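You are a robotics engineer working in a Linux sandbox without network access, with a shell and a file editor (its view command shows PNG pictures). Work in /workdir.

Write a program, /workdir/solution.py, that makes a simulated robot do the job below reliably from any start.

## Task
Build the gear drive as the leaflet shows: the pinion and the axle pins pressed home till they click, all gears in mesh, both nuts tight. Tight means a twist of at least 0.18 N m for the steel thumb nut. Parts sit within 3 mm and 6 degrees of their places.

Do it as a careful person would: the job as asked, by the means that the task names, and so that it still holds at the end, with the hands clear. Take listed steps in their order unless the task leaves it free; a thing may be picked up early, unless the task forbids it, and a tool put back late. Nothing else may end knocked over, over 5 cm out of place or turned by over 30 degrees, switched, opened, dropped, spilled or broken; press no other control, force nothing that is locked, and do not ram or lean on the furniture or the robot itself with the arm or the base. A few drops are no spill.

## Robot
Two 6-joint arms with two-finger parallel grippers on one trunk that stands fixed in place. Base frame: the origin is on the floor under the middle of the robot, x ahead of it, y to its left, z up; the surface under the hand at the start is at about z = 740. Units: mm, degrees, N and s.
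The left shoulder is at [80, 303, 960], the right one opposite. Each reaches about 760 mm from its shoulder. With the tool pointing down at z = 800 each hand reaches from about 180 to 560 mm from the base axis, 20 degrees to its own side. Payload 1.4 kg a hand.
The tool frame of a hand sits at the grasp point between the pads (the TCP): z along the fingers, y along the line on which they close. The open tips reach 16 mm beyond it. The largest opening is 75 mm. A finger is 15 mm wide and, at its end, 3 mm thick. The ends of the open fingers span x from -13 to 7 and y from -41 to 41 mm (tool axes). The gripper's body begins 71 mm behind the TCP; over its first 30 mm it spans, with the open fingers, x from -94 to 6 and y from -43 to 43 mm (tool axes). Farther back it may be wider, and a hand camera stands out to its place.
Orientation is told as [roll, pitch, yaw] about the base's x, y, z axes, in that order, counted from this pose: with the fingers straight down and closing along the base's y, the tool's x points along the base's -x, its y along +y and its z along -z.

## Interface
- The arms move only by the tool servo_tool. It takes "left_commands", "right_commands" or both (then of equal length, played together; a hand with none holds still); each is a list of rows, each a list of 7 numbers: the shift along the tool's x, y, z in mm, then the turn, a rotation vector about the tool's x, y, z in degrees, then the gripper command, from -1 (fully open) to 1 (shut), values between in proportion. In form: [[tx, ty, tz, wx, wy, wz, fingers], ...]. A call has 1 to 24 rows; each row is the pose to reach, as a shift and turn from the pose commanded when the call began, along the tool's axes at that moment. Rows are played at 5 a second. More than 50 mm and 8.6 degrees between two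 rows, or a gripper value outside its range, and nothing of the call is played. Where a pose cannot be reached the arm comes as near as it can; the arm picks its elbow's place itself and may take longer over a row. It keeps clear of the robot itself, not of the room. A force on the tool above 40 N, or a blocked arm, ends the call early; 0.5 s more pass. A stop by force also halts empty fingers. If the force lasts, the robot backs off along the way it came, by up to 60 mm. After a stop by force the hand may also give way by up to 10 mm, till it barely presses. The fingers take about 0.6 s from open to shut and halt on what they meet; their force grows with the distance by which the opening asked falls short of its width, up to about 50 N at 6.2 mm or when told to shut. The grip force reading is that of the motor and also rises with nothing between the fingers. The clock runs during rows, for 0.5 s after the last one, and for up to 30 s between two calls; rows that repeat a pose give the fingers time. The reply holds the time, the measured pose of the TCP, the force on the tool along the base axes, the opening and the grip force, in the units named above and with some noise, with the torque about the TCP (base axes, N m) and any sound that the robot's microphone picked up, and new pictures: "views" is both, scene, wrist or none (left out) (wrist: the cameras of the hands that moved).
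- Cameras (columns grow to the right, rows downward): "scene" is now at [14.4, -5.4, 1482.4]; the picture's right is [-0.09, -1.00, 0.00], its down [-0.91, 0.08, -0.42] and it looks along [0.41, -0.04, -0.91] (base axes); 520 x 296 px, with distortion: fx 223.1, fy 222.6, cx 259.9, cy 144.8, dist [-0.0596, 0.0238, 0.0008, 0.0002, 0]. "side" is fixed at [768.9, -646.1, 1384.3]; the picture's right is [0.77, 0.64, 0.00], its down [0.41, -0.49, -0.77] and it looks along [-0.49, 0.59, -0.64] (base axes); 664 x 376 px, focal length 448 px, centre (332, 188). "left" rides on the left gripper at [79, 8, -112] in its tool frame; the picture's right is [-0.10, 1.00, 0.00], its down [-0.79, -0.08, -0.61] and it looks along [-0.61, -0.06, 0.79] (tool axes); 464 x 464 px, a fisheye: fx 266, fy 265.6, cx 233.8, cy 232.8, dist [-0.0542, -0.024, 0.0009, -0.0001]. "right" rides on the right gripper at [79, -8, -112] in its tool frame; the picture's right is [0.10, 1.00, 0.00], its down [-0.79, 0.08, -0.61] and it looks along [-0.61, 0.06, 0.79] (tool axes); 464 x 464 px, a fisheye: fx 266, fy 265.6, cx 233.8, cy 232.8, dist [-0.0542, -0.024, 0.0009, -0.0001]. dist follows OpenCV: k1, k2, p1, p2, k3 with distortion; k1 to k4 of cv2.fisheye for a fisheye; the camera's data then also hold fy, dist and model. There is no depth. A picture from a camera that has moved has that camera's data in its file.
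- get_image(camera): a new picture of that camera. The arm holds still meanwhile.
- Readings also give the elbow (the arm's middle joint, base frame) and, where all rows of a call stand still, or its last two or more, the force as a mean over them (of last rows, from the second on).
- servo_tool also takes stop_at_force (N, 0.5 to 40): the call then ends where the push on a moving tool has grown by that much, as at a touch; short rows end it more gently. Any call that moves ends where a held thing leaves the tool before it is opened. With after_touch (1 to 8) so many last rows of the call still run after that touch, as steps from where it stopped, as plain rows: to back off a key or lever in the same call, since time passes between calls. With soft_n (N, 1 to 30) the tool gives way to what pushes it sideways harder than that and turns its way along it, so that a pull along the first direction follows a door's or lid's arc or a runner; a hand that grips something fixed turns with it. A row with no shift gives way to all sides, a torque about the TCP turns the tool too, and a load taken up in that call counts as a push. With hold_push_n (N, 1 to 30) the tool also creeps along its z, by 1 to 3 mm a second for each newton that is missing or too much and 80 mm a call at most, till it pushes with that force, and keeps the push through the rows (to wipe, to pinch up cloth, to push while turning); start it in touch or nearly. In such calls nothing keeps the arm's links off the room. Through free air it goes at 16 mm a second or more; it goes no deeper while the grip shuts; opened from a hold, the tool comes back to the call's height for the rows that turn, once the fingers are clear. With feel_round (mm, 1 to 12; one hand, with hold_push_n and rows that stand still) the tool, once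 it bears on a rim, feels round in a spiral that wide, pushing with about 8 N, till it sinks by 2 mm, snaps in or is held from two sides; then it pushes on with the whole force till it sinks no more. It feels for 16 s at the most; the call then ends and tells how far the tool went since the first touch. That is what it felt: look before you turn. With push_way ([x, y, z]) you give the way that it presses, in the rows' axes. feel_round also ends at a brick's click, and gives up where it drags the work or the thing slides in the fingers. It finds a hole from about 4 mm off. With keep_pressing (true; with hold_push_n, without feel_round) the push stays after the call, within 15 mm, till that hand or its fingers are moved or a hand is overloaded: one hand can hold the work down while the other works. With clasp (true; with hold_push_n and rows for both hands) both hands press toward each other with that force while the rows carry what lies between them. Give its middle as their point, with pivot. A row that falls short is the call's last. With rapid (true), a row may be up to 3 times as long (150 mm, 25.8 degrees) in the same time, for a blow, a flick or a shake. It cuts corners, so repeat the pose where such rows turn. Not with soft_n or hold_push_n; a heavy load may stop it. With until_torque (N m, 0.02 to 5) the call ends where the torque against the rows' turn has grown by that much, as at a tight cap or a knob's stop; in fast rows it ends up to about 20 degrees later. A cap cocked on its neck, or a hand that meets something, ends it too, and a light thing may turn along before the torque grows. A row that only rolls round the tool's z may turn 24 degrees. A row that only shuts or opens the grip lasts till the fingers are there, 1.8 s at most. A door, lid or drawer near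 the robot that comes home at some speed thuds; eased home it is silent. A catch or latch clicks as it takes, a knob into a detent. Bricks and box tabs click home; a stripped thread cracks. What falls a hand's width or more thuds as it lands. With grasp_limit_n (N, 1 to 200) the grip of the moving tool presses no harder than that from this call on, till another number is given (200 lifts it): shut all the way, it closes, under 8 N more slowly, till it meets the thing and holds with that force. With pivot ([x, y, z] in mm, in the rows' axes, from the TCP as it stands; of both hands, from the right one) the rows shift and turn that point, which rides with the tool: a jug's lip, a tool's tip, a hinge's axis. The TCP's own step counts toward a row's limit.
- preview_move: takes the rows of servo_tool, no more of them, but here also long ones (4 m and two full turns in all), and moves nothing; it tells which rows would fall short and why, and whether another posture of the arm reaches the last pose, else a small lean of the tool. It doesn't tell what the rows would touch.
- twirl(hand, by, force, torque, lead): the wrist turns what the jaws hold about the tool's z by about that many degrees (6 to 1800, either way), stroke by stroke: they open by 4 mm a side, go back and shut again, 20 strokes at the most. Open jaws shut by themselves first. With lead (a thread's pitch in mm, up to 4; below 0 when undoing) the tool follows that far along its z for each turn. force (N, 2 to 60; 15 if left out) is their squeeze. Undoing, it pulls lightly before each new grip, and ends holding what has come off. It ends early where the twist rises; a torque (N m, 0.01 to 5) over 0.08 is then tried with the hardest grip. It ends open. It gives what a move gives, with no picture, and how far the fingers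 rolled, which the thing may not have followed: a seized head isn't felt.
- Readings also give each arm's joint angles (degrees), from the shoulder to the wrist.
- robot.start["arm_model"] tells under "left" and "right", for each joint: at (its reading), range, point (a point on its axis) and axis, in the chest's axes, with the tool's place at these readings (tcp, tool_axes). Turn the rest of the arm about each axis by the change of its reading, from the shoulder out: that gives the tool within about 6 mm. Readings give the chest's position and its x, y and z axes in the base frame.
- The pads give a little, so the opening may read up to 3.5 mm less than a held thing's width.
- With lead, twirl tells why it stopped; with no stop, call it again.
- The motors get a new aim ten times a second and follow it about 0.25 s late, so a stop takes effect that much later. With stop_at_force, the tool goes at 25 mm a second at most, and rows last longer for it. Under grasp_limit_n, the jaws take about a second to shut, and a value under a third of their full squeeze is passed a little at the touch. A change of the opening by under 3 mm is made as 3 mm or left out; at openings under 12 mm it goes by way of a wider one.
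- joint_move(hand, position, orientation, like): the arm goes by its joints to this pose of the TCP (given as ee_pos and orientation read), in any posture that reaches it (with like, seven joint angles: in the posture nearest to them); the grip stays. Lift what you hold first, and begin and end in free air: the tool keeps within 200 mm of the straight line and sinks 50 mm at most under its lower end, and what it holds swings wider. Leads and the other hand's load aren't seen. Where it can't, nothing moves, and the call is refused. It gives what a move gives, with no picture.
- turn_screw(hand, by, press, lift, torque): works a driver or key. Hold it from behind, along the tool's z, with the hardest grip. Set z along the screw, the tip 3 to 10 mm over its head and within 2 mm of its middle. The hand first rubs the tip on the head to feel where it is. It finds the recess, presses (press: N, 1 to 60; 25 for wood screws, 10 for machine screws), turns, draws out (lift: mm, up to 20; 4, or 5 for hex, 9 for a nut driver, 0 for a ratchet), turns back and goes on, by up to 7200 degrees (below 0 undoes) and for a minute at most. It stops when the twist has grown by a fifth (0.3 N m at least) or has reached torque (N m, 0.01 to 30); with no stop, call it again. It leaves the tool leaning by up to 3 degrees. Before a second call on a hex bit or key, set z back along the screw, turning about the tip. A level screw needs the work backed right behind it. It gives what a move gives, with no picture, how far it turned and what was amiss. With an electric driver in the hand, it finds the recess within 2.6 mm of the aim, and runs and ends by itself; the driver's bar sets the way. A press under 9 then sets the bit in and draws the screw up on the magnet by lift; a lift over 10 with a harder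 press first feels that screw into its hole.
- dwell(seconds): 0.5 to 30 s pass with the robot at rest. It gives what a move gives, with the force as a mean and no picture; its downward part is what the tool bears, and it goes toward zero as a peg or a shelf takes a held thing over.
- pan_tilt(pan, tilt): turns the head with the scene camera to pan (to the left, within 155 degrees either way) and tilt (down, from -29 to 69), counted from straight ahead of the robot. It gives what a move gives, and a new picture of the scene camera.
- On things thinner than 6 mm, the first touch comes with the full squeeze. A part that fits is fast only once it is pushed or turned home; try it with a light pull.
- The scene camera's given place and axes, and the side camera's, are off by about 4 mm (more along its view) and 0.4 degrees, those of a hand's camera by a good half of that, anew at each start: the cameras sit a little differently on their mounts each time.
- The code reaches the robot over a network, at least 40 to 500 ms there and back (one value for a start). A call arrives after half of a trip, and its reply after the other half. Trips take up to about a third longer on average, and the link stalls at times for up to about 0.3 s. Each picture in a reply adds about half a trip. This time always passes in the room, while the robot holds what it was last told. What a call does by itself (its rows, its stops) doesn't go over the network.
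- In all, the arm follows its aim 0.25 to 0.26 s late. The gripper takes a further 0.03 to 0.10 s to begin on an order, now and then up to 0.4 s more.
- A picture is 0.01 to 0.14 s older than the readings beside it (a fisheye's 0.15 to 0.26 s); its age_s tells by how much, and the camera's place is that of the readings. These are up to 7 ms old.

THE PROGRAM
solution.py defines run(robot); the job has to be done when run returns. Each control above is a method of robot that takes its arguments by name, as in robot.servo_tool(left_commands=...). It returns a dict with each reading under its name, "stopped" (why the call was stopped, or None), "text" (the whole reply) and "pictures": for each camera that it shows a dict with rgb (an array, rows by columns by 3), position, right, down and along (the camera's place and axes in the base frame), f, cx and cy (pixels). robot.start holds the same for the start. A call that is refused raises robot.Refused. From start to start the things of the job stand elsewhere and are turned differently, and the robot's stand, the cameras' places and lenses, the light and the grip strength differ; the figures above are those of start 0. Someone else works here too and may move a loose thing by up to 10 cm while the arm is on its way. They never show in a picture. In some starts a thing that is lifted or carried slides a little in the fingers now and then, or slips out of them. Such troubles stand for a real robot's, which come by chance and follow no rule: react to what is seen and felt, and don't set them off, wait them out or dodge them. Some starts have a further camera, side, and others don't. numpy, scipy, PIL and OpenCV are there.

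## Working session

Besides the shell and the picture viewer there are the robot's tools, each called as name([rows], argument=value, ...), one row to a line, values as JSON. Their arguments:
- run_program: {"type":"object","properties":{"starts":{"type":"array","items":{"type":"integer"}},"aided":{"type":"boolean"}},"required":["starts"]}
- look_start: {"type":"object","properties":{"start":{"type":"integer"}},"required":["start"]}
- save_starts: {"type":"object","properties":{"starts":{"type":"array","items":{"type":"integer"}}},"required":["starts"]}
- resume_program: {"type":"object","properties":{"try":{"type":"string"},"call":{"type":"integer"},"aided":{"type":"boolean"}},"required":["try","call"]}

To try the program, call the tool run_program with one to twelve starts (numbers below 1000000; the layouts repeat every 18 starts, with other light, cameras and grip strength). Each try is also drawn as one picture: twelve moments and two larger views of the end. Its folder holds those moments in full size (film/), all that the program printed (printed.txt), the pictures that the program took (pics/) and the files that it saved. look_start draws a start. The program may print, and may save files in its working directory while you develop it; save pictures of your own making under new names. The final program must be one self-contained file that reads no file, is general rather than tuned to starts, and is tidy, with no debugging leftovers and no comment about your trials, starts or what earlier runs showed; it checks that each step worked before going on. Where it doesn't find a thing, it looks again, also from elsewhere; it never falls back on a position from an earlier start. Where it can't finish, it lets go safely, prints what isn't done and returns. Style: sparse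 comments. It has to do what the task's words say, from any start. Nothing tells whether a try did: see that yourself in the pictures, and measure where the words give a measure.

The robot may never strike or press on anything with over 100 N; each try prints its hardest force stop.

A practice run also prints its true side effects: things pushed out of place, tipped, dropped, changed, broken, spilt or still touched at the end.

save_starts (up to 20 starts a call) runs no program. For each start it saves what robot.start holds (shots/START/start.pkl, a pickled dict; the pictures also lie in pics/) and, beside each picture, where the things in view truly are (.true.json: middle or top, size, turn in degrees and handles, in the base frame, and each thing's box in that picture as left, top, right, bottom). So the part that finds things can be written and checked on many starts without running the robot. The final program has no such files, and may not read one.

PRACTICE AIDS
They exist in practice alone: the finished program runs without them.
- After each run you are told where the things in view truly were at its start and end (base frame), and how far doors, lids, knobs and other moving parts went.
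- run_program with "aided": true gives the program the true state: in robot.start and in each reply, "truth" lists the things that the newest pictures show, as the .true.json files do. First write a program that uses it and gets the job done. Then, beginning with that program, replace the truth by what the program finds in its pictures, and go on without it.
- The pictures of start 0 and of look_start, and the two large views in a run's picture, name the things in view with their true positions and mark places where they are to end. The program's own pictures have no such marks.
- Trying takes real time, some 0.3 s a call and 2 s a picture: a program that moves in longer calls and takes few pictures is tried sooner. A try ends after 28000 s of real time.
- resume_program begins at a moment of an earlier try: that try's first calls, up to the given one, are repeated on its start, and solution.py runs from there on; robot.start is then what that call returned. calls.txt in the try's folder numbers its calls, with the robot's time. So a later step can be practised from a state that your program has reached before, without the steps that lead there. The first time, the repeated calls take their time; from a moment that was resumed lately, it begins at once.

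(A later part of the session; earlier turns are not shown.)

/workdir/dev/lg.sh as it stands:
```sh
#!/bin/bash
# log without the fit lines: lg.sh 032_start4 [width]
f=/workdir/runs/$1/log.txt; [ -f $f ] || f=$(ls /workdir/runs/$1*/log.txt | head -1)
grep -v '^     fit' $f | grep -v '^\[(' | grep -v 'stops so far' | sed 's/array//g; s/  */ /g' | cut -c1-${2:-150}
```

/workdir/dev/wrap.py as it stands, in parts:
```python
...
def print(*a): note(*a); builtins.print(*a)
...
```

```bash
cd /workdir; cat dev/vw.py | head -30; dev/lg.sh 035_start20 130 | awk '/STEP axle pin 1/,/STEP the yellow gear/' | head -70; dev/lg.sh 035_start20 130 | awk '/\[384\] inspect/,/STEP the orange gear/'
```

```text
exec(open('/workdir/dev/lib.py').read())
# vw.py run call0 call1 [zoom]: the views between two calls, with the last refine fit
L=load(sys.argv[1]); a,b=map(int,sys.argv[2:4]); z=float(sys.argv[4]) if len(sys.argv)>4 else 150; ims=[]
for n,d in enumerate(L['views']):
    if a<=d['call']<=b:
        F=[f for f in L['fits'] if f['n']==n and f['who']=='refine' and len(f['px'])] if len(sys.argv)>5 else []
        sets=[s for f in F[-1:] for s in ((f['px'][f['hits']],(0,255,0)),(f['px'][~f['hits']],(0,0,255)))]
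        ims.append(overlay(d['pic']['rgb']*d['gain'],sets,box=(232,232 if z>200 else 225,z),text=f"v{n} c{d['call']} {d['side'][0]} {d['opening']:.1f}",flip=False))
tile(ims[:12],4)
STEP axle pin 1 324.3 103
 [103] plan True 20.9 right 75 -8
 [109] grip [ 0.79 -0.33 0.58] [ 0.12 -0. 0.93]
 [120] insert 0 [-0.84 -0.54] -3.42 0.34 [ 0.47 -0.18 3.72]
 [122] heard: snap
 [122] home [-3.17 -3.95 0.68] 0.86 [ 0.9 -1.13 11.48] snap
 [125] inspect [0.17 0.05 0.02] -0.0 0.86
STEP axle pin 2 384.7 125
 [125] plan True 32.46 right 60 25
 [135] grip [-1.02 -0.76 -1.96] [-0.16 0.1 0.42]
 [145] insert 0 [-0.62 1.51] -0.07 0.33 [-0.06 -1.78 7.52]
 [148] insert 1 [-0.05 0.55] -2.99 0.19 [ 0.63 -0.96 2.46]
 [150] heard: snap
 [150] home [-2.75 0.16 0.53] 0.6 [ 0.81 -0.96 12.17] snap
 [153] inspect [0.39 0.42 0.62] 0.0 0.82
STEP axle pin 3 457.4 153
 [153] plan True 39.89 right 45 25
 [161] grip [ 0.1 0.34 -1.1 ] [-0.29 0.12 0.56]
 [168] insert 0 [-0.06 -0.15] -8.09 0.11 [-0.84 0.23 5.07]
 [170] heard: snap
 [170] home [-2.47 0.25 0.54] 0.54 [ 0.22 -0.33 12.42] snap
 [173] inspect [ 0.21 0.32 -0.24] -0.0 0.66
STEP the yellow spacer 507.1 173
 [173] plan True 33.92 left 210 0
 [183] grip [ 0.43 -0.27 -0.15] [0.43 0.11 0.74]
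 [188] TROUBLE the left arm was stopped: practice drop
 [192] plan True 43.71 left 75 8
 [198] grip [ 0.31 -0.13 -0.58] [-0.05 -0.11 0.81]
 [208] insert 0 [-0.18 0.86] -8.12 0.27 [0.08 0.28 0.86]
 [209] home [0.31 0.43 2.04] 0.37 [-0.17 0.11 0.93] 
 [210] home [-0.12 1.24 -0.65] 0.37 [-0.22 -0.11 6.1 ] 
 [210] home [-0.12 1.24 -0.65] 0.37 [-0.22 -0.11 6.1 ] 
 [213] inspect [-0.21 0.2 1.26] 0.0 0.64
STEP the orange spacer 607.1 213
 [213] plan True 27.56 left 90 8
 [218] grip [0.7 0.33 0.95] [-0.21 -0.6 2.66]
 [229] insert 0 [1.15 0.49] -6.85 0.21 [-0.4 -0.01 0.99]
 [230] home [0.66 0.55 1.7 ] 0.3 [-0.22 -0.29 0.89] 
 [231] home [ 1.05 -0.11 0.27] 0.25 [-1.01 -1.62 6.42] 
 [231] home [ 1.05 -0.11 0.27] 0.25 [-1.01 -1.62 6.42] 
 [234] inspect [0.14 0.2 0.48] 0.0 0.97
STEP the blue spacer 666.0 234
 [234] plan True 24.82 left 60 0
 [239] grip [-1.49 -0.35 -0.17] [-0.1 -0.08 0.69]
 [250] insert 0 [0.58 0.11] -8.79 0.25 [-0.54 0.18 0.91]
 [251] home [-0.21 0.27 0.87] 0.32 [-0.73 0.4 1.16] 
 [251] home [-0.21 0.27 0.87] 0.32 [-0.73 0.4 1.16] 
 [254] inspect [0.06 0.12 0.55] 0.0 0.68
STEP the yellow gear 722.3 254
 [384] inspect [0.08 0.35 9.73] 14.44 0.56
 [390] grip [-0.44 -0.81 0.1 ] [0.22 0.31 0.76]
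 [392] home [-0.08 0.33 1.03] 0.28 [-0.27 -0.02 0.77] 
 [392] home [-0.08 0.33 1.03] 0.28 [-0.27 -0.02 0.77] 
 [395] inspect [-0.1 0.17 0.7 ] -48.22 0.63
STEP the orange gear 1072.7 395
```

```bash
cd /workdir; python3 dev/vw.py runs/035_start20 268 345 1.6
```

```text
Traceback (most recent call last):
  File "/workdir/dev/vw.py", line 3, in <module>
    L=load(sys.argv[1]); a,b=map(int,sys.argv[2:4]); z=float(sys.argv[4]) if len(sys.argv)>4 else 150; ims=[]
  File "<string>", line 28, in load
IndexError: list index out of range
```

```bash
cd /workdir; python3 dev/vw.py 035_start20 268 392 130; ls -la v/a.png
```

```text
-rw-r--r-- 1 agent agent 1779668 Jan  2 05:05 v/a.png
```

View /workdir/v/a.png

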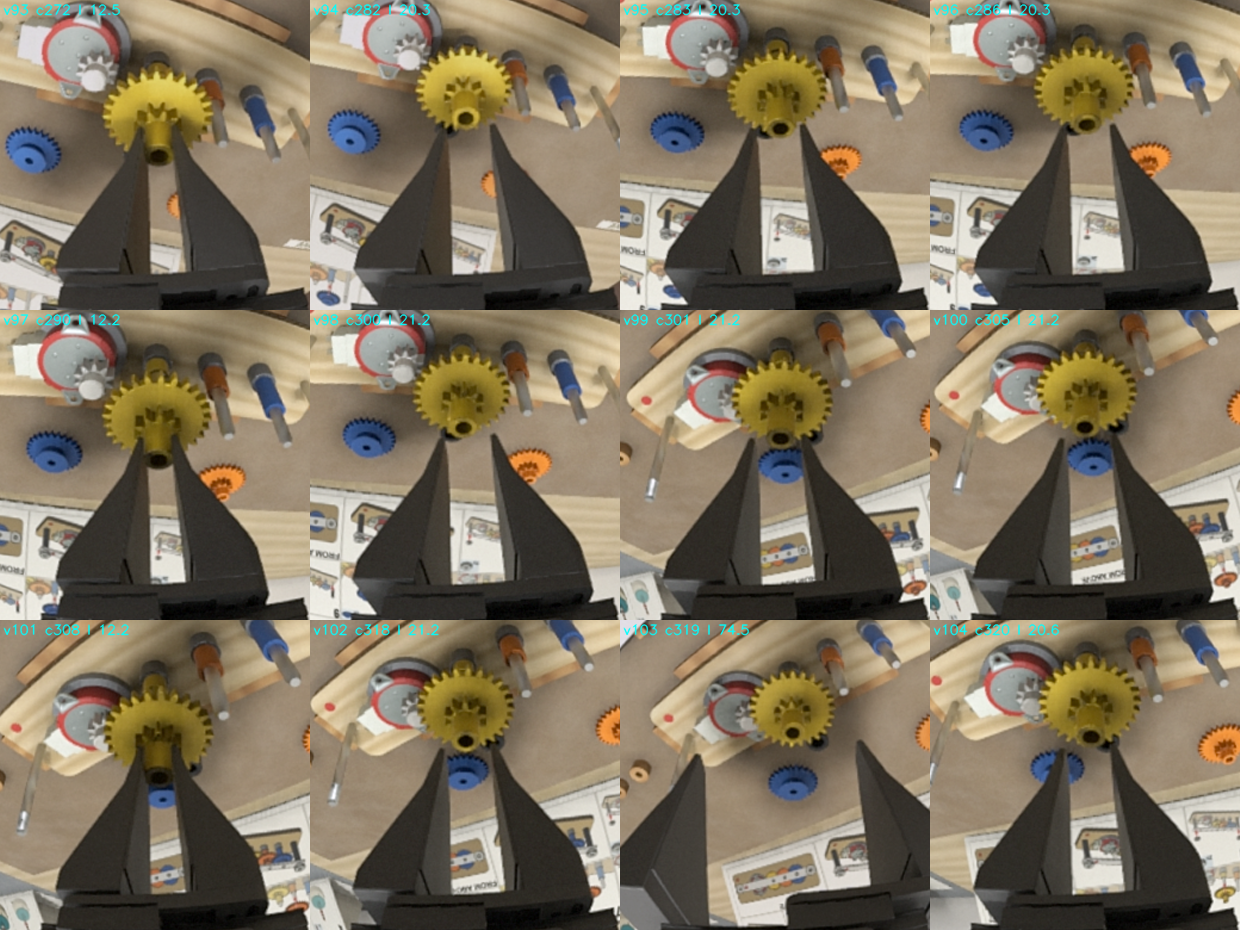

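```bash
cd /workdir; cat dev/cl.py
```

```text
exec(open('/workdir/dev/lib.py').read())
L=load(sys.argv[1]); a,b=map(int,sys.argv[2:4])
for n,name,kw,r in L['calls'][a-1:b]:
    side='left' if 'left_commands' in kw or kw.get('hand')=='left' else 'right'; rows=kw.get(side+'_commands',[[0]*7])
    print(n,name[:5],side[0],len(rows),f"t{r['time_s']:.1f}",np.array(r[side+'_ee_pos']),np.array(r[side+'_orientation']),'op',r[side+'_opening'],r[side+'_grasp_force'],np.array(r.get(side+'_mean force',r[side+'_ft_force'])),r[side+'_torque'][2],kw.get('grasp_limit_n',''),(r['stopped'] or '')[:30])
```

```bash
cd /workdir; python3 - <<'E'
import glob,re
for f in sorted(glob.glob('runs/*/log.txt')):
    step=None; out={}
    for l in open(f):
        if l.startswith('STEP'): step=' '.join(l.split()[1:-2])
        m=re.search(r'\] home \[\s*(\S+)\s+(\S+)\s+([-\d.]+)\s*\] (\S+) \[\s*(\S+)\s+(\S+)\s+([-\d.]+)',l)
        if m and float(m[3])>4 and float(m[7])>6 and step and 'pinion' not in step and 'pin' not in step: out.setdefault(step,[]).append((round(float(m[3])),round(float(m[7]))))
    if out: print(f.split('/')[1],{k:(v[:3],len(v)) for k,v in out.items()})
E
grep -l 'STEP the blue gear' runs/*/log.txt | wc -l; python3 dev/cl.py 035_start20/ 268 281
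```

```text
026_start4 {'the bridge bar': ([(7, 10)], 1)}
027_start2 {'the bridge bar': ([(7, 9), (7, 10), (7, 8)], 5)}
027_start3 {'the blue gear': ([(8, 7)], 1)}
027_start7 {'the bridge bar': ([(7, 7), (7, 10)], 2)}
030_start18 {'the bridge bar': ([(7, 11), (7, 11), (7, 11)], 10)}
035_start20 {'the yellow gear': ([(33, 16), (33, 17), (33, 19)], 40), 'sleeve 2': ([(4, 8), (5, 7), (4, 10)], 5)}
035_start24 {'the bridge bar': ([(7, 9), (7, 10), (7, 9)], 5)}
24
268 servo l 10 t762.6 [438.3  44.2 867. ] [ 2.  -6.4 24.9] op 12.5 54.1 [0.1 1.  0.3] -0.04  
269 servo l 11 t765.7 [439.1  41.7 866.2] [ 1.4 -6.6 25. ] op 12.5 54.4 [-0.8  0.6 -0.9] -0.01  
270 servo l 11 t768.5 [437.4  42.3 870.7] [ 1.3 -6.7 24.8] op 12.5 54.1 [ 1.1 -0.5  1. ] 0.02  
271 servo l 11 t771.3 [440.2  43.7 868.5] [ 1.3 -7.1 25. ] op 12.5 53.6 [0.2 0.3 0.6] 0.01  
272 servo l 14 t774.7 [438.4  42.  852.8] [ 1.1 -6.5 25. ] op 12.5 53.6 [0.63 0.21 1.38] 0.02  
273 servo l 13 t778.6 [439.   41.7 850.6] [ 0.4 -7.  24.4] op 12.5 54.1 [-1.43  1.17 16.24] 0.05  
274 servo l 7 t780.6 [440.2  43.4 850.1] [ 0.5 -7.2 24.5] op 12.5 54.2 [-3.45  2.17 16.98] 0.03  
275 servo l 7 t782.6 [441.   42.2 849.6] [ 0.3 -7.3 27.5] op 12.5 54.0 [-2.52  1.1  18.81] 0.0  
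276 servo l 7 t784.7 [441.   43.3 849.5] [ 0.4 -7.5 21.3] op 12.2 54.1 [-3.67  1.56 16.6 ] 0.06  
277 servo l 7 t786.7 [441.1  40.8 849.5] [ 0.2 -7.4 30.8] op 12.2 53.7 [-2.87  1.75 18.31] -0.04  
278 servo l 7 t788.7 [440.6  44.  849.4] [ 0.4 -7.6 17.2] op 12.2 53.9 [-4.26  2.21 16.66] 0.04  
279 servo l 7 t790.7 [441.1  42.  849. ] [ 0.2 -7.6 23.4] op 12.2 54.2 [-2.74  1.59 19.18] -0.01  
280 servo l 3 t791.9 [441.8  42.7 851.1] [ 0.1 -7.6 23.6] op 12.2 54.0 [-0.5  1.   4.4] 0.03  
281 servo l 4 t793.3 [442.3  43.3 851.2] [ 0.1 -7.6 23.7] op 20.3 0.1 [ 0.38 -0.32  0.33] 0.02  
```

```bash
cd /workdir; python3 - <<'E'
import glob,re,numpy as np
for f in sorted(glob.glob('runs/03[0-5]*/log.txt')):
    M=[];cur=None
    for l in open(f):
        if ' sweep ' in l: cur=[l.split()[2:],[]]; M.append(cur)
        m=re.search(r'\] stroke .*\[\s*(\S+)\s+(\S+)\s+([-\d.]+)\s*\]',l)
        if m: cur[1].append([float(x) for x in m.groups()])
    for s,a in M:
        a=np.array(a); 
        if len(a): print(f.split('/')[1],s,len(a),'max xy',np.hypot(a[:,0],a[:,1]).max().round(1),'z',a[:,2].min(),a[:,2].max())
E
python3 dev/cl.py 035_start20/ 1116 1132
```

```text
030_start18 ['left', '0', '117.69', '-34.62'] 16 max xy 1.4 z -1.56 4.01
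030_start18 ['right', '0', '180.0', '27.69'] 16 max xy 1.7 z -1.12 1.72
030_start23 ['left', '0', '138.46', '-13.85'] 16 max xy 2.4 z -0.9 1.14
030_start23 ['right', '0', '200.77', '48.46'] 16 max xy 2.0 z -2.27 0.67
030_start28 ['left', '16', '138.46', '-13.85'] 16 max xy 2.4 z -1.48 2.72
030_start28 ['right', '0', '180.0', '27.69'] 17 max xy 1.3 z -1.84 1.1
030_start29 ['left', '8', '145.38', '-6.92'] 16 max xy 1.5 z -1.13 1.96
030_start29 ['right', '8', '193.85', '41.54'] 16 max xy 2.3 z -1.54 1.12
030_start31 ['left', '0', '138.46', '-13.85'] 16 max xy 2.2 z -0.98 0.21
030_start31 ['right', '0', '193.85', '41.54'] 16 max xy 1.2 z -1.64 1.81
030_start32 ['left', '8', '131.54', '-20.77'] 16 max xy 2.3 z -2.35 2.85
030_start32 ['right', '0', '186.92', '34.62'] 16 max xy 2.0 z -1.13 1.17
030_start33 ['left', '0', '131.54', '-20.77'] 16 max xy 2.4 z -1.72 1.89
035_start19 ['left', '8', '138.46', '-13.85'] 16 max xy 2.0 z -3.39 2.43
035_start19 ['right', '8', '159.23', '6.92'] 16 max xy 2.2 z -0.91 0.95
035_start20 ['left', '0', '145.38', '-6.92'] 16 max xy 2.0 z -1.8 2.05
035_start20 ['right', '0', '159.23', '6.92'] 18 max xy 5.9 z -2.44 7.46
035_start21 ['left', '0', '131.54', '-20.77'] 16 max xy 1.7 z -1.95 -0.29
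035_start21 ['right', '0', '166.15', '13.85'] 16 max xy 1.5 z -1.89 1.91
035_start22 ['left', '0', '173.08', '20.77'] 16 max xy 1.7 z -2.03 1.8
035_start22 ['right', '0', '249.23', '96.92'] 16 max xy 2.4 z -0.27 0.64
035_start24 ['left', '0', '138.46', '-13.85'] 16 max xy 1.9 z -1.63 0.07
035_start24 ['right', '0', '235.38', '103.85'] 18 max xy 2.2 z -1.97 0.53
035_start25 ['left', '0', '131.54', '-20.77'] 17 max xy 1.8 z -1.88 -0.88
035_start25 ['right', '0', '159.23', '6.92'] 16 max xy 1.5 z -2.12 1.03
1116 servo r 4 t3174.7 [441.1 -62.5 843.9] [-1.9 -1.9 74.2] op 25.2 54.2 [-0.31 -0.56  1.86] -0.01 200 
1117 servo r 4 t3176.1 [441.2 -65.1 843.9] [-1.7 -1.8 69.9] op 25.2 54.1 [-2.04 -1.4   0.04] 0.06  
1118 servo r 24 t3180.5 [437.1 -66.9 844.3] [  2.6  -2.2 -37.2] op 25.5 23.9 [-2.7  0.4 -3.1] -0.32 20 stopped in row 19 (right hand)
1119 joint r 1 t3181.3 [437.6 -66.6 844.4] [  2.7  -2.2 -37. ] op 25.5 23.7 [ 0.6  1.  -0.9] 0.01  
1120 servo r 4 t3182.7 [437.4 -66.1 844.7] [  2.7  -2.3 -37. ] op 38.6 0.1 [ 1.46  0.66 -0.11] 0.01  
1121 servo r 20 t3187.4 [441.  -61.8 848.6] [-1.8 -2.5 73.9] op 38.6 0.1 [ 1.81  1.3  -0.01] -0.01  
1122 servo r 10 t3190.1 [445.7 -65.9 855.3] [-2.6 -2.  73.6] op 38.6 0.0 [-0.2 -0.4  6.6] -0.02  
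1123 servo r 11 t3192.9 [439.3 -60.4 842.4] [-1.5 -2.  74. ] op 38.6 0.1 [ 0.5  0.6 -0.3] 0.01  
1124 servo r 11 t3195.7 [446.9 -66.1 855.4] [-2.6 -2.2 73.6] op 38.3 0.1 [ 0.9 -1.1  8.8] -0.01  
1125 servo r 11 t3198.6 [436.8 -59.3 838.4] [-1.  -2.1 74.4] op 38.6 0.1 [-0.9  0.   0.2] 0.01  
1126 servo r 4 t3199.9 [440.7 -60.  839.3] [-1.5 -2.1 77.3] op 26.1 54.1 [ 1.48 -0.95  2.63] 0.54 200 
1127 servo r 4 t3201.3 [441.6 -62.9 838.6] [-1.2 -1.8 76.9] op 26.1 53.9 [-2.11 -2.43  0.79] 0.82  
1128 servo r 2 t3202.3 [442.1 -62.3 839.1] [-1.3 -1.9 77.6] op 26.1 54.1 [-1.8  0.1  0.8] 0.37  
1129 servo r 4 t3203.8 [442.1 -62.3 839. ] [-1.3 -1.9 77.4] op 38.9 0.2 [ 0.02 -0.05  0.3 ] 0.03  
1130 servo r 10 t3206.5 [441.3 -62.9 867.8] [-1.5 -2.1 77.1] op 38.9 0.1 [ 0.69  0.17 -0.96] 0.0  
1131 servo r 23 t3211.9 [ 240.9 -425.7 1014.5] [  0.2  -8.2 -35.8] op 38.9 0.1 [1.1 0.1 0.8] 0.02  
1132 joint r 1 t3212.7 [ 241.2 -426.  1014. ] [  0.1  -8.2 -35.6] op 38.9 0.1 [-0.8  0.2  0.6] -0.01  
```

```bash
cd /workdir; for f in runs/02[6-9]*/log.txt runs/03[05]*/log.txt; do echo -n "$(echo $f | cut -d/ -f2) "; grep -v '^     fit' $f | awk '/STEP the motor/,/STEP the pinion/' | grep -E 'inspect' | tail -1 | sed 's/  */ /g'; done; dev/lg.sh 035_start21 130 | awk '/STEP the motor/,/STEP axle pin 1/'; grep -i motor runs/035_start21/printed.txt | cut -c1-300
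```

```text
026_start0  [56] inspect [ 0.41 -0.1 -1.17] 0.09 0.88
026_start12  [73] inspect [-0.67 -0.07 -0.44] 0.13 0.92
026_start4  [51] inspect [ 0.54 -0.11 -0.91] 0.04 0.91
026_start5  [53] inspect [ 0.64 -0.18 -0.87] -0.07 0.91
026_start9 027_start1  [114] inspect [ 0.23 -0.29 -0.87] 0.06 0.88
027_start2  [57] inspect [-0.28 0.44 0.03] 0.0 0.88
027_start3  [108] inspect [-0.02 0.57 -0.1 ] -0.01 0.87
027_start5  [54] inspect [ 0.62 0.04 -1.24] -0.37 0.89
027_start6  [59] inspect [ 0.33 1.03 -0.38] -0.18 0.88
027_start7  [55] inspect [-0.37 0.29 -0.3 ] 0.05 0.86
027_start8  [81] inspect [-0.35 0.19 -0.91] 3.8 0.87
028_start5 029_start10 029_start11 029_start13 029_start14 029_start15 030_start18  [57] inspect [ 0.95 0.26 -0.72] -0.08 0.9
030_start23  [62] inspect [ 0.06 0.52 -0.85] -0.24 0.84
030_start28  [57] inspect [ 0.24 0.5 -0.2 ] -0.09 0.85
030_start29  [78] inspect [-0.04 0.57 -0.5 ] -0.06 0.87
030_start31  [58] inspect [-0.27 0.51 -0.51] 0.18 0.88
030_start32  [74] inspect [-0.29 -0.17 -0.08] 0.45 0.9
030_start33  [67] inspect [-0.35 -0.76 0.07] 0.63 0.9
035_start19  [98] inspect [-0.21 0.44 -1.06] 0.12 0.88
035_start20  [61] inspect [ 0.95 -0.39 -0.94] -0.3 0.92
035_start21  [124] inspect [ 0.34 -0.2 1.45] 0.53 0.89
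035_start22  [55] inspect [ 0.16 -0.43 -0.17] 0.27 0.93
035_start24  [65] inspect [ 0.06 0.13 -0.58] 0.07 0.88
035_start25  [55] inspect [-0.31 -0.35 -0.2 ] -0.22 0.87
035_start33  [63] inspect [ 0.07 0.18 -0.45] 0.09 0.9
STEP the motor 143.5 40
 [53] blob 0.06 [-118.2 16.43 38.46]
 [66] plan False 36.18 right 0 25
 [75] grip [ 0.2 0.82 -0.23] [0.07 0.33 0.65]
 [79] set down 0.0 [210. -99. 0.] 24.77
 [84] plan True 26.14 right 180 0
 [92] grip [ 1.76 -0.09 -0.17] [0.15 0.2 0.37]
 [97] TROUBLE the right arm was stopped: practice drop
 [102] plan True 47.43 right 180 -25
 [108] grip [-0.45 0.75 -0.51] [0.36 0.1 0.57]
 [120] insert 0 [-0.19 -0.41] -7.31 0.25 [0.42 0.56 1.98]
 [121] home [ 0.16 -0.25 0.76] 0.04 [ 0.58 -1.2 0.38] 
 [121] home [ 0.16 -0.25 0.76] 0.04 [ 0.58 -1.2 0.38] 
 [124] inspect [ 0.34 -0.2 1.45] 0.53 0.89
STEP the pinion 407.0 124
 [124] plan True 37.89 right 105 25
 [136] grip [ 1.11 0.2 -0.72] [ 0.21 -0.25 0.42]
 [144] insert 0 [-0.28 1.97] 1.77 0.43 [ 1.14 -2.11 8.78]
 [147] insert 1 [-0.09 2.73] 0.63 0.4 [ 1.05 -1.82 9.24]
 [151] insert 2 [-0.54 1.95] 0.03 0.35 [ 1.24 -1.68 8.87]
 [155] insert 3 [-1.14 0.33] -2.82 0.68 [ 0.15 -2.49 6.86]
 [155] felt -2.82 [ -0.82 -0.76 0.01 0.01 -0.01 -56.95]
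 [161] insert 4 [0.49 1.78] 2.79 0.51 [ 1.24 -2.49 8.27]
 [161] felt 2.79 [ 0.77 0.02 0. 0.01 0. -88.02]
 [166] insert 5 [0.47 4.26] -0.29 0.46 [ 0.85 -1.76 8.56]
 [169] insert 6 [ 0.36 -1.29] 2.8 0.47 [ 0.84 -3.02 9.78]
 [169] felt 2.8 [ -0.13 -3.21 -0.01 -0.01 -0. -34.04]
 [173] insert 7 [-0.78 0.47] -4.3 0.07 [ 0.66 -0.97 4.42]
 [179] home [-1.93 -1.78 -3.89] 0.12 [-0.83 -0.81 33.07] 
 [182] inspect [-0.47 0.05 1.29] 70.13 0.58
 [187] grip [ 0.75 -0.27 -0.87] [0.06 0.18 1.71]
 [191] heard: snap
 [191] home [-2.59 -0.51 -2.32] 0.3 [-0.73 0.27 17.62] snap
 [194] inspect [ 0.31 -0.38 -0.75] -68.11 0.73
STEP axle pin 1 580.1 194
```

```bash
cd /workdir; python3 - <<'E'
import glob,re,collections
S=collections.defaultdict(list)
for f in sorted(glob.glob('runs/03[05]*/log.txt')+glob.glob('runs/027*/log.txt')):
    step=None;n=0;pl=None
    for l in open(f):
        if l.startswith('STEP'):
            if step: S[step].append(n)
            step=' '.join(l.split()[1:-2]);n=0
        if '] insert ' in l: n+=1
    if step: S[step].append(n)
for k,v in S.items(): print(k.ljust(18),''.join(str(min(x,9)) for x in v))
E
cat src/c_view.py | sed -n '95,210p'; grep -n "def measure" -A32 src/h_find.py
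```

```text
the motor          111111111111111111111
the pinion         119112412721142481111
axle pin 1         111191111112112111111
axle pin 2         111111111121111211111
axle pin 3         121141111311113111111
the yellow spacer  111111111111111111110
the orange spacer  11111111161111111111
the blue spacer    11111111111111111121
the yellow gear    11111112111111111111
the orange gear    11111111111112111111
the blue gear      14111111111121112111
sleeve 1           21111111111111111111
sleeve 2           11201111111119111111
the bridge bar     1111131121111111121
thumb nut 1        1112111711119221111
thumb nut 2        1118110011111
        if self.mount is None:
            return seen
        near = points[seen]
        steps = np.minimum(np.arange(50, 190, 2.5), norm(near)[:, None] - 2)
        rays = moved(self.mount, unit(near)[:, None] * steps[..., None])
        free = ~in_gripper(rays, self.opening, margin).any(1)
        free &= ~behind_plinth(moved(self.on_robot, near), self.on_robot[:3, 3])
        for pose, cylinders in self.held:
            to_part = inverse(pose) @ self.mount
            free &= ~blocked(moved(to_part, near), to_part[:3, 3], cylinders)
        seen[seen] = free
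        return seen

    def blurred(self, sigma):
        if sigma not in self.blurs:
            self.blurs[sigma] = cv2.GaussianBlur(self.rgb, (0, 0), sigma)
        return self.blurs[sigma]

    def likeness(self, tint):
        """How well each pixel has this tint; a third number lets dark pixels count as well."""
        logs = np.log((self.blurred(0.7) + 8) / (MAT_COLOUR + 8))
        tints = logs[..., ::2] - logs[..., 1:2]
        tints /= np.maximum(1, 2 * norm(tints))[..., None]
        like = np.exp(-4 * (norm(tints - tint[:2]) / norm(tint[:2])) ** 2)
        if len(tint) > 2:
            like = np.maximum(0.7 * like * (logs[..., 1] < 0.2), np.clip((tint[2] - logs[..., 1]) / 0.4, 0, 1))
        return np.float32(like)

    def balance(self, mat_points):
        """Scales the colours so that the mat looks the same in every picture."""
        points = moved(inverse(self.pose), mat_points)
        colours = sample(self.blurred(1.0), self.pixels(points[self.shows(points, 5)])) + 1
        if len(colours) >= 20:
            green = colours[:, 1:2]
            self.rgb = self.rgb * (MAT_COLOUR / np.median(colours / green, 0) / np.median(green)).astype(np.float32)
            self.blurs = {}


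def probe(view, pixels, normals, steps, reach, span):
    """How far along each normal the best colour step lies, and how strong it is."""
    pace = max(0.5, span / 2)
    half = int(round(span / pace))
    count = int(np.ceil(reach / pace)) + 1 + half
    offsets = np.arange(-count, count + 1) * pace
    places = pixels[:, None] + offsets[:, None] * normals[:, None]
    profile = sample(view.blurred(max(0.8, span / 2)), places)
    change = profile[:, :-2 * half] - profile[:, 2 * half:]
    offsets = offsets[half + 1:-half - 1]
    score = np.where(steps.any(1)[:, None], (change * steps[:, None]).sum(2), 0.7 * norm(change))
    before, here, after = score[:, :-2], score[:, 1:-1], score[:, 2:]
    peaks = np.where((here >= before) & (here > after), np.maximum(here, 0), 0)
    best = np.argmax(np.sqrt(peaks) * np.exp(-0.5 * (offsets / reach) ** 2), 1)
    before, here, after = (a[np.arange(len(best)), best] for a in (before, peaks, after))
    between = np.clip(0.5 * (before - after) / np.minimum(before - 2 * here + after, -1e-6), -0.5, 0.5)
    return offsets[best] + pace * between, here


@dataclass
class Fit:
    values: np.ndarray
    cov: np.ndarray
    edges: np.ndarray
    support: np.ndarray

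    @property
    def hits(self):
        return self.support > 0

    @property
    def share(self):
        return self.hits.sum() / max(len(self.hits), 12)

    @property
    def score(self):
        """How much speaks for the model's height: upright edges do not count."""
        return self.support @ (1 - abs(self.edges[:, 5]))


def fit(view, model, place, cov, start=None, reach=None, margin=1.5):
    """Moves a model till its edges lie on the picture's.

    place(values) is the model's pose in the camera's frame; the values are
    expected near zero with covariance cov. One more unknown, the width that
    blur adds to every shape, is fitted along with them.
    """
    count = len(cov)
    values = np.r_[np.zeros(count) if start is None else start, 0.0]
    prior = np.diag(np.r_[np.zeros(count), 0.2 ** -2])
    prior[:count, :count] = np.linalg.inv(cov)
    nudges = np.vstack([np.zeros(count), 1e-3 * np.eye(count)])
    if reach is None:
        pose = place(values[:count])
        points = model(inverse(pose)[:3, 3], True)[:, :3]
        tried = view.pixels(moved(place(values[:count] + np.vstack([nudges[0], np.linalg.cholesky(cov).T])), points))
        reach = np.clip(2 * np.median(norm(norm(tried[1:] - tried[0]).T)), 3, 35) if len(points) else 3
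    for reach in [*np.geomspace(reach, 2, 2 + int(2.2 * np.log(reach / 2))), 2]:
        pose = place(values[:count])
        edges = model(inverse(pose)[:3, 3], reach > 5)
        edges = edges[view.shows(moved(pose, edges[:, :3]), margin)]
        if len(edges) < 6:
            return Fit(np.zeros(count), cov, edges, np.zeros(len(edges)))
        pixels, along, out = (view.pixels(moved(pose, edges[:, :3] + 0.1 * way))
                              for way in (0, edges[:, 3:6], edges[:, 6:9]))
        normals = unit(along - pixels)[:, ::-1] * (-1, 1)
        normals *= np.where(((out - pixels) * normals).sum(1) < 0, -1, 1)[:, None]
        shift, strength = probe(view, pixels, normals, edges[:, 9:], reach, np.clip(reach / 4, 1, 4))
        goal = (pixels * normals).sum(1) + shift
        trust = np.where(strength > 4, np.minimum(strength / 20, 1), 0)
        for scale in (0.7 * reach, 0.4 * reach, max(0.25 * reach, 0.5)):
            tried = (view.pixels(moved(place(values[:count] + nudges), edges[:, :3])) * normals).sum(2)
            miss = tried[0] + values[count] - goal
            slopes = np.c_[(tried[1:] - tried[0]).T / 1e-3, np.ones(len(miss))]
            weight = trust / (1 + (miss / scale) ** 2) ** 2 / (2 * scale) ** 2
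            precision = slopes.T @ (slopes * weight[:, None]) + prior
            values = values - np.linalg.solve(precision, slopes.T @ (weight * miss) + prior @ values)
    return Fit(values[:count], np.linalg.inv(precision)[:count, :count], edges, trust * (abs(miss) < 0.8))
98:def measure(view, shape, model, pose, spread, pivot=np.eye(4), fresh=False, scan=()):
99-    """Fits a part that is expected at pose in the camera's frame, give or take spread about its pivot.
100-
101-    The fit is also started from each shift in scan.
102-    """
103-    def place(values):
104-        return pose @ pivot @ twist(values) @ inverse(pivot)
105-
106-    def refine(start, reach):
107-        turn = spin(best_turn(view, shape, place(start)) if shape.teeth or fresh and shape.keyed else 0)
108-        found = fit(view, model, lambda values: place(values) @ turn, cov, start, reach)
109-        return place(found.values) @ turn, found
110-
111-    cov = np.diag(spread) ** 2
112-    if shape.teeth:
113-        tries = [refine(fit(view, lambda eye, coarse: model(eye, True), place, cov).values, 2.5)]
114-    else:
115-        tries = [refine(np.zeros(6), None)]
116-    if len(scan):
117-        tries += [refine(np.r_[shift, 0, 0, 0], 2) for shift in scan]
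118-    elif tries[0][1].share < 0.62 and not fresh:
119-        wide = 0.7 * np.diag(spread)[np.array(spread) * (1, 1, 1, 0, 0, 0) > 0.9]
120-        tries += [refine(start, 2.5) for start in np.vstack([np.zeros(6), wide, -wide])]
121-    return max(tries, key=lambda pair: pair[1].score / (30 + norm(pair[1].values[:3])) if len(scan) else pair[1].hits.sum())
122-
123-
124-def silhouettes(view, pose, points):
125-    """A polygon for each cylinder of a surface, in sixteenths of a pixel."""
126-    pixels = np.int32(16 * view.pixels(moved(inverse(view.pose) @ pose, points)))
127-    return [cv2.convexHull(rims) for rims in pixels.reshape(-1, 24, 2)]
128-
129-
130-def painted(size, polygons, corner=(0, 0)):
```

```bash
cd /workdir; for f in runs/027*/log.txt runs/03[05]*/log.txt; do echo -n "$(echo $f | cut -d/ -f2) "; grep -v '^     fit' $f | awk '/STEP the pinion/,/STEP axle pin 1/' | grep -E 'plan|insert|inspect|home' | sed -E 's/^ *\[[0-9]+\] //; s/plan (True|False) [0-9.]+ //; s/(insert [0-9]+ \[[^]]*\] *[-0-9.]+).*/\1/; s/insert [0-9]+ //; s/(home \[[^]]*\]).*/\1/; s/(inspect \[[^]]*\]).*/\1/' | tr '\n' ';' | sed 's/  */ /g; s/\[ /[/g' | cut -c1-330; echo; done | grep -v '^$'
```

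```text
027_start1 right 15 -8;[-0.28 0.44] -7.79;home [-0.12 0.76 1.66];home [-0.94 0.54 1.62];inspect [-0.32 -0.18 -0.53];
027_start2 right 15 0;[-0.38 -0.61] -7.84;home [-0.7 -0.93 1.66];home [-2.08 -1.3 0.22];inspect [-0.15 0.11 -0.04];
027_start3 right 105 25;[-0.87 -0.95] 4.7;[-0.03 -1.01] -0.11;[-0.58 1.34] 4.77;[-0.59 -2.79] -0.18;[-0.69 -0.97] 4.34;[-1.64 -0.99] 4.18;[0.83 -0.52] 3.77;[-0.17 2.96] 0.49;[1.2 -1.41] 3.58;[-0.16 1.68] 0.4;[0.88 -1.34] 3.63;[0.63 2.77] 0.39;[-0.91 0.26] 3.64;[0.24 3.04] 3.85;[-0.14 -3.93] -3.79;home [0.44 -3.79 5.43];home [-1.4 -2.93 5.2
027_start5 right 0 0;right 45 0;[0.04 -1.22] -8.06;home [0.26 -0.83 1.47];home [0.17 -1.39 1.33];home [-0.82 -2.56 0.11];inspect [0.46 -0.01 -0.94];
027_start6 right 90 0;right 165 0;[-0.2 -1.15] -7.68;home [-0.46 -1.06 1.78];home [0.04 -1.76 0.84];inspect [-0.02 -0.08 -1.26];
027_start7 right 15 0;[0.62 1.93] 0.05;[-0.61 -0.06] -8.5;home [-0.25 0.27 0.86];home [0.28 0.61 0.12];home [-0.96 -0.58 -0.7 ];inspect [0.1 -0.18 -0.84];
027_start8 right 120 25;[-0.04 0.1 ] 0.5;[-1.02 1.22] 1.44;[-0.96 1.62] 1.39;[0.77 0.12] -7.28;home [0.38 0.4 2.68];home [-2.38 0.27 1.37];home [-2.6 -0.2 -0.22];inspect [0.3 0.23 0.23];
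030_start18 right 30 0;[-0.52 -0.45] -7.69;home [0.53 -0.9 1.42];inspect [0.06 0.05 -0.23];
030_start23 right 0 0;[-0.74 1.32] 0.89;[-0.24 -0.41] -7.99;home [-1.18 -1.96 0.3 ];inspect [0.19 0.06 -0.16];
030_start28 right 105 25;[-0.8 0.9] 0.97;[-0.41 -0.55] -0.7;[-0.23 0.95] 0.92;[0.1 -1.17] -0.76;[0.81 5.57] 0.88;[0.16 5.68] 0.71;[-0.22 -1.71] -7.42;home [-1.68 -1.37 -0.48];inspect [-0.39 -0.06 -0.38];
030_start29 right 75 -8;[0.35 -0.91] 1.07;[-0.32 0.13] -7.74;home [-1.03 -1.43 -0.09];inspect [-0.03 -0.92 -1.04];
030_start31 right 30 0;[-0.44 -0.51] -8.19;home [-0.81 -0.97 0.07];inspect [0.07 -0.04 0.01];
030_start32 right 165 0;[0.33 -0.21] -7.9;home [0.18 -0.7 0.81];inspect [0.34 -0.06 -0.72];
030_start33 right 60 0;[-0.4 1.11] 1.37;[-1.07 0.5 ] 1.33;[-1.38 1.39] 1.27;[-0.98 -1.94] -5.7;home [1.21 -6.39 -1.12];inspect [0.08 -0.16 -0.53];inspect [-0.18 -0.09 0.06];inspect [0.18 -0.19 -1.44];home [0.43 3.24 -1.48];inspect [0.24 0.2 -1.03];
035_start19 right 15 -8;[-1.54 1.07] 0.69;[-0.86 0.36] -7.55;home [-0.91 0.85 1.7 ];inspect [-0.05 0.28 -0.42];
035_start20 right 15 0;[-1.69 2.26] 0.96;[0.47 -1.14] 0.99;[0.2 1.3] 1.01;[-1.51 -0.34] -7.84;home [-2.39 -1.64 -0.11];inspect [-0.38 0.15 -0.34];
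035_start21 right 105 25;[-0.28 1.97] 1.77;[-0.09 2.73] 0.63;[-0.54 1.95] 0.03;[-1.14 0.33] -2.82;[0.49 1.78] 2.79;[0.47 4.26] -0.29;[0.36 -1.29] 2.8;[-0.78 0.47] -4.3;home [-1.93 -1.78 -3.89];inspect [-0.47 0.05 1.29];home [-2.59 -0.51 -2.32];inspect [0.31 -0.38 -0.75];
035_start22 left 120 0;[0.3 -0.24] -7.92;home [0.2 -1.2 1.49];inspect [0.06 0.14 -0.48];
035_start24 right 90 0;[0.1 -0.34] -7.78;home [-0.42 -1.42 0.84];inspect [0.24 0.09 -0.45];
035_start25 right 15 0;right 75 0;[0.17 0.24] -7.88;home [0. -0. 0.05];inspect [0.21 -0. -0.5 ];
035_start33 right 180 0;[0.56 -0.93] -7.65;home [-0.55 -1.85 0.51];inspect [0.95 -0.05 -0.58];
```

```bash
cd /workdir; cat > dev/ins.py <<'E'
import glob,re,sys
least=int(sys.argv[1])
for f in sorted(sum((glob.glob(f'/workdir/runs/{r}*/log.txt') for r in sys.argv[2:]),[])):
    steps=[]
    for l in open(f):
        if l.startswith('STEP'): steps.append([' '.join(l.split()[1:-2]),[],0])
        elif not steps: continue
        elif m:=re.search(r'\] plan (\w)\w+ (\S+) (\w)\w+ (\S+) (\S+)',l): steps[-1][1].append(f'<{m[1]} {float(m[2]):.0f} {m[3]} {m[4]} {m[5]}>')
        elif m:=re.search(r'\[(\d+)\] insert (\d+) \[\s*(\S+)\s+([-\d.]+)\s*\] (\S+)',l): steps[-1][1].append((f'c{m[1]}:' if m[2]=='0' else '')+f'({float(m[3]):.1f},{float(m[4]):.1f}|{float(m[5]):.1f})'); steps[-1][2]+=1
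        elif m:=re.search(r'\] (felt|slid|TROUBLE)',l): steps[-1][1].append(m[1])
    for s,a,n in steps:
        if n>=least: print(f.split('/')[-2],s,' '.join(a)[:420])
E
python3 dev/ins.py 3 027 030 035 | grep -v pinion
```

```text
027_start2 the blue gear <T 48 r 135 25> c298:(-3.5,2.5|0.2) (-1.3,0.0|-3.0) (-6.9,4.8|0.8) (-0.8,0.5|-6.9)
027_start6 axle pin 1 <T 6 r 30 0> slid c101:(-0.7,-1.5|-0.1) (-0.6,-1.5|0.6) (-0.7,-1.5|0.0) (-1.2,-2.5|-0.4) (0.3,0.7|8.0) (0.1,2.7|-0.3) (0.6,-0.3|-0.4) (1.1,2.1|-0.4) (-1.6,-2.6|-6.3)
027_start6 axle pin 3 <T 21 r 165 -8> c177:(2.9,-1.5|0.6) (-0.1,-2.1|0.6) (-2.5,-1.8|0.5) (-0.4,1.0|-3.5)
027_start8 the bridge bar <T 26 l 0 8> c370:(0.5,1.1|-2.7) (-0.1,2.0|-0.3) (0.6,0.7|-6.6)
030_start23 thumb nut 1 <T 32 r 0 -25> TROUBLE <T 35 r 135 25> TROUBLE <T 38 r 60 25> slid c391:(-1.1,0.2|-0.6) (-0.3,-0.2|-0.7) (-2.0,0.5|-0.8) (-0.0,1.1|-1.0) (-0.4,1.1|-0.9) (-3.0,0.5|-0.8) (3.0,0.3|-8.3)
030_start28 axle pin 3 <T 31 r 45 25> slid slid c151:(0.3,-0.9|1.4) (-3.8,3.0|9.0) felt (-0.7,2.4|-4.6)
030_start28 the orange spacer <T 51 l 90 25> c206:(3.3,3.0|-0.8) (4.2,2.9|-0.7) (2.5,3.9|-1.0) (2.4,1.9|-0.6) (1.5,2.1|-0.6) (1.4,3.1|-6.8)
030_start29 thumb nut 2 <T 93 r 135 40> slid c527:(-4.9,4.5|0.9) (-4.4,4.9|0.9) (-3.7,6.0|0.9) (-4.2,3.9|0.7) (-0.2,2.5|-0.9) (-4.7,6.7|0.7) (-3.3,1.8|0.5) (0.1,2.0|-8.1)
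030_start33 sleeve 2 <T 20 r 225 0> TROUBLE <T 17 r 30 0> TROUBLE <T 19 r 180 0> c383:(0.6,-0.7|-0.6) (-0.7,-0.0|-0.6) (-0.2,0.3|-0.5) (-0.3,-2.6|-0.6) (0.2,-0.2|-0.5) (0.1,1.5|-0.5) (0.7,-2.5|-0.6) (-1.4,-1.1|-0.6) (3.1,-0.8|-9.8)
030_start33 thumb nut 1 <T 30 r 150 -16> c470:(-0.8,0.3|1.2) (-2.3,-0.2|1.5) (0.8,-0.3|1.3) (-1.4,0.7|1.4) (0.1,-0.4|1.2) (-0.7,0.5|1.0) (-4.3,-0.1|1.2) (-0.8,1.4|1.4) (-1.0,0.2|1.3) (2.2,1.3|1.2) (-3.5,-2.4|1.2) (0.5,-0.3|0.9) (-1.1,-1.5|1.3) (0.4,-0.7|1.4) (-2.9,1.1|0.8) (4.6,1.2|1.1) (-5.8,-0.9|1.4) TROUBLE <T 34 l 90 8> TROUBLE <T 51 l 285 -8> TROUBLE <T 56 r 90 16> c602:(-0.3,0.8|0.0) (-0.9,-3.3|0.1) (-0.8,-0.0|0.2) (0.4,-1.0|-0.2) (0.
035_start19 axle pin 3 <T 45 r 45 25> c190:(-1.8,2.4|0.9) (0.0,-0.1|-1.6) (0.1,-0.1|-3.5)
```

```bash
cd /workdir; python3 dev/vw.py 035_start33 155 166 200; grep '^\[(' runs/035_start33/log.txt | head -1; grep 'fit v' runs/035_start33/log.txt | tail -3 | cut -c1-160; sed -n 1,200p dev/lib.py | cut -c1-220
```

```text
[('motor', [272.0, 151.0]), ('bridge bar', [-1.0, -120.0]), ('yellow gear', [-333.0, 138.0]), ('orange gear', [5.0, 174.0]), ('blue gear', [-90.0, 152.0]), ('yellow spacer', [-183.0, -166.0]), ('blue spacer', [-323.0, -136.0]), ('thumb nut', [359.0, -107.0]), ('pinion', [168.0, -69.0]), ('axle pin', [200.0, -0.0]), ('axle pin', [301.0, -0.0]), ('axle pin', [250.0, -0.0]), ('sleeve', [53.0, 83.0]), ('sleeve', [-223.0, 20.0]), ('wooden ring', [-260.0, -116.0]), ('wooden ring', [-200.0, -116.0]), ('rests', [-1.0, -120.0])]
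     fit v75 refine  61/71 [-0.04 -0.29 -0.02  0.01 -0.    0.  ] sd [0.57 0.49 0.69 0.2  0.2  3.  ]
     fit v75 refine  105/106 [ 0.34 -0.22  0.03  0.01  0.01 -0.  ] sd [0.22 0.28 0.7  0.2  0.2  3.  ]
     fit v75 refine  103/103 [-0.17  0.06 -0.1  -0.   -0.    0.  ] sd [0.18 0.24 0.69 0.2  0.2  3.  ]
import glob,pickle,time,json,sys
for f in sorted(glob.glob('/workdir/src/[a-z]_*.py')): exec(compile(open(f).read(),f,'exec'))
np.set_printoptions(suppress=True,precision=2,linewidth=170)
def tile(ims,cols,out='/workdir/v/a.png'):
    h=max(i.shape[0] for i in ims); w=max(i.shape[1] for i in ims)
    ims=[np.pad(i,((0,h-i.shape[0]),(0,w-i.shape[1]),(0,0))) for i in ims]
    while len(ims)%cols: ims.append(np.zeros_like(ims[0]))
    cv2.imwrite(out,np.vstack([np.hstack(ims[i:i+cols]) for i in range(0,len(ims),cols)]))
def overlay(rgb,sets,size=310,text='',box=None,flip=True,gamma=.8):
    """sets: list of (pixels, bgr)"""
    if box is None:
        P=np.vstack([p for p,c in sets]); lo,hi=P.min(0),P.max(0); c=(lo+hi)/2; h=max((hi-lo).max()/2+10,22)
    else: c,h=np.array(box[:2],float),box[2]
    k=size/(2*h)*(-1 if flip else 1); A=np.array([[k,0,size/2-k*c[0]],[0,k,size/2-k*c[1]]])
    im=cv2.warpAffine((255*(np.clip(rgb,0,255)/255.)**gamma).astype(np.uint8)[:,:,::-1].copy(),A,(size,size),flags=cv2.INTER_CUBIC)
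    for p,col in sets:
        for u,v in p*k+A[:,2]:
            if abs(u)<3000 and abs(v)<3000: cv2.circle(im,(int(round(u*8)),int(round(v*8))),6,col,-1,cv2.LINE_AA,3)
    cv2.putText(im,text,(3,14),0,.45,(255,255,0),1,cv2.LINE_AA); return im
def truth(s):
    T={}
    for f in glob.glob(f'/workdir/shots/{s%18}/pics/*.true.json'):
        for t in json.load(open(f))['things']: T[(t['name'],tuple(t['centre']))]=t
    return list(T.values())
def plate_of(s):
    b=[t for t in truth(s) if 'bar' in t['name']][0]['centre']; return frame((b[0]+120,b[1],749),(0,0,-90))
def load(run):
    L=pickle.load(open(glob.glob(f"/workdir/runs/{run.rstrip(chr(47))}{(chr(42),str())[run[-1]==chr(47)]}/log.pkl")[0],'rb')); return L
def mkview(d):
    v=View(d['pic']); v.rgb=v.rgb*d['gain'].astype(np.float32); v.pose=d['pose']; v.mount=d['mount']; v.opening=d['opening']; v.held=d['held']; return v
def chain_of(L,side):
    c=Chain.__new__(Chain); c.__dict__.update(L['arms'][side]); return c
RUNS=[('011',15),('009_start1',1),('010_start0',0),('010_start8',8),('010_start13',13),('010_start16',16)]
def plot(sets,title='',size=(260,260),line=False):
    """sets: (x,y,bgr)"""
    im=np.full((size[1],size[0],3),255,np.uint8); X=np.concatenate([s[0] for s in sets]); Y=np.concatenate([s[1] for s in sets]); lo=np.array([X.min(),Y.min()]); hi=np.array([X.max(),Y.max()])+1e-6
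    for x,y,c in sets:
        P=((np.c_[x,y]-lo)/(hi-lo)*(size[0]-50,40-size[1])+(42,size[1]-20)).astype(np.int32)
        for p in P: cv2.circle(im,tuple(p.tolist()),2,c,-1,cv2.LINE_AA)
        if line: cv2.polylines(im,[P],False,c,1,cv2.LINE_AA)
    for t,p in((title,(60,12)),(f'{hi[1]:.2f}',(0,22)),(f'{(hi[1]+lo[1])/2:.2f}',(0,size[1]//2)),(f'{lo[1]:.2f}',(0,size[1]-20)),(f'{lo[0]:.2f}',(35,size[1]-4)),(f'{hi[0]:.2f}',(size[0]-42,size[1]-4))): cv2.putText(im,t,
    return cv2.rectangle(im,(0,0),(size[0]-1,size[1]-1),(150,150,150))
COL=[(0,0,220),(0,150,0),(220,0,0),(0,160,220),(160,0,160),(160,160,0),(0,0,0),(120,120,120)]
NAMES={'motor':'red gear motor','pinion':'white pinion','sleeve':'black sleeve','thumb nut':'steel thumb nut'}
def true_poses(s,shape):
    P=inverse(plate_of(s)); out=[]
    for t in truth(s):
        if t['name']==NAMES.get(shape.name,shape.name):
            c=moved(P,t['centre']); p=frame((c[0],c[1],BAR.rest*(shape is BAR)),(0,0,t['yaw']+90)); out.append(p@frame((-11.5,0,0)) if shape is MOTOR else p)
    return out
def old(d): v=mkview(d); v.pose=frame((0,0,1.6))@v.pose; return v
def bench():
    b=Bench.__new__(Bench); b.plate=Thing(Plate(),np.eye(4),True); b.things=[]; b.wanted=dict(KIT); b.random=np.random.default_rng(0); return b
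def replay(run,k):
    """a Builder with the state before step k, and a function that sets its arms to a call"""
    D=pickle.load(open(f'/workdir/runs/{run}state{k}.pkl','rb')); L=load(run); s=int(run.split('start')[1][:-1])
    st=pickle.load(open(f'/workdir/shots/{s%18}/start.pkl','rb')); b=Builder(type('R',(),dict(start=st))); S=PARTS+[HOLDER,STAND,RESTS]
    b.things=[Thing(S[n],*r) for n,*r in D['things']]; b.wanted=D['wanted']; b.driver=Thing(None,D['driver'])
    for a,d in zip(b.arms,D['arms']): a.chain.__dict__.update(d.pop('chain')); a.__dict__.update(d)
    def at(c):
        n,name,kw,r=L['calls'][c-1]; a=b.arms[0 if 'left_commands' in kw or kw.get('hand')=='left' else 1]; a.take(r); return a
    return b,at,L
```

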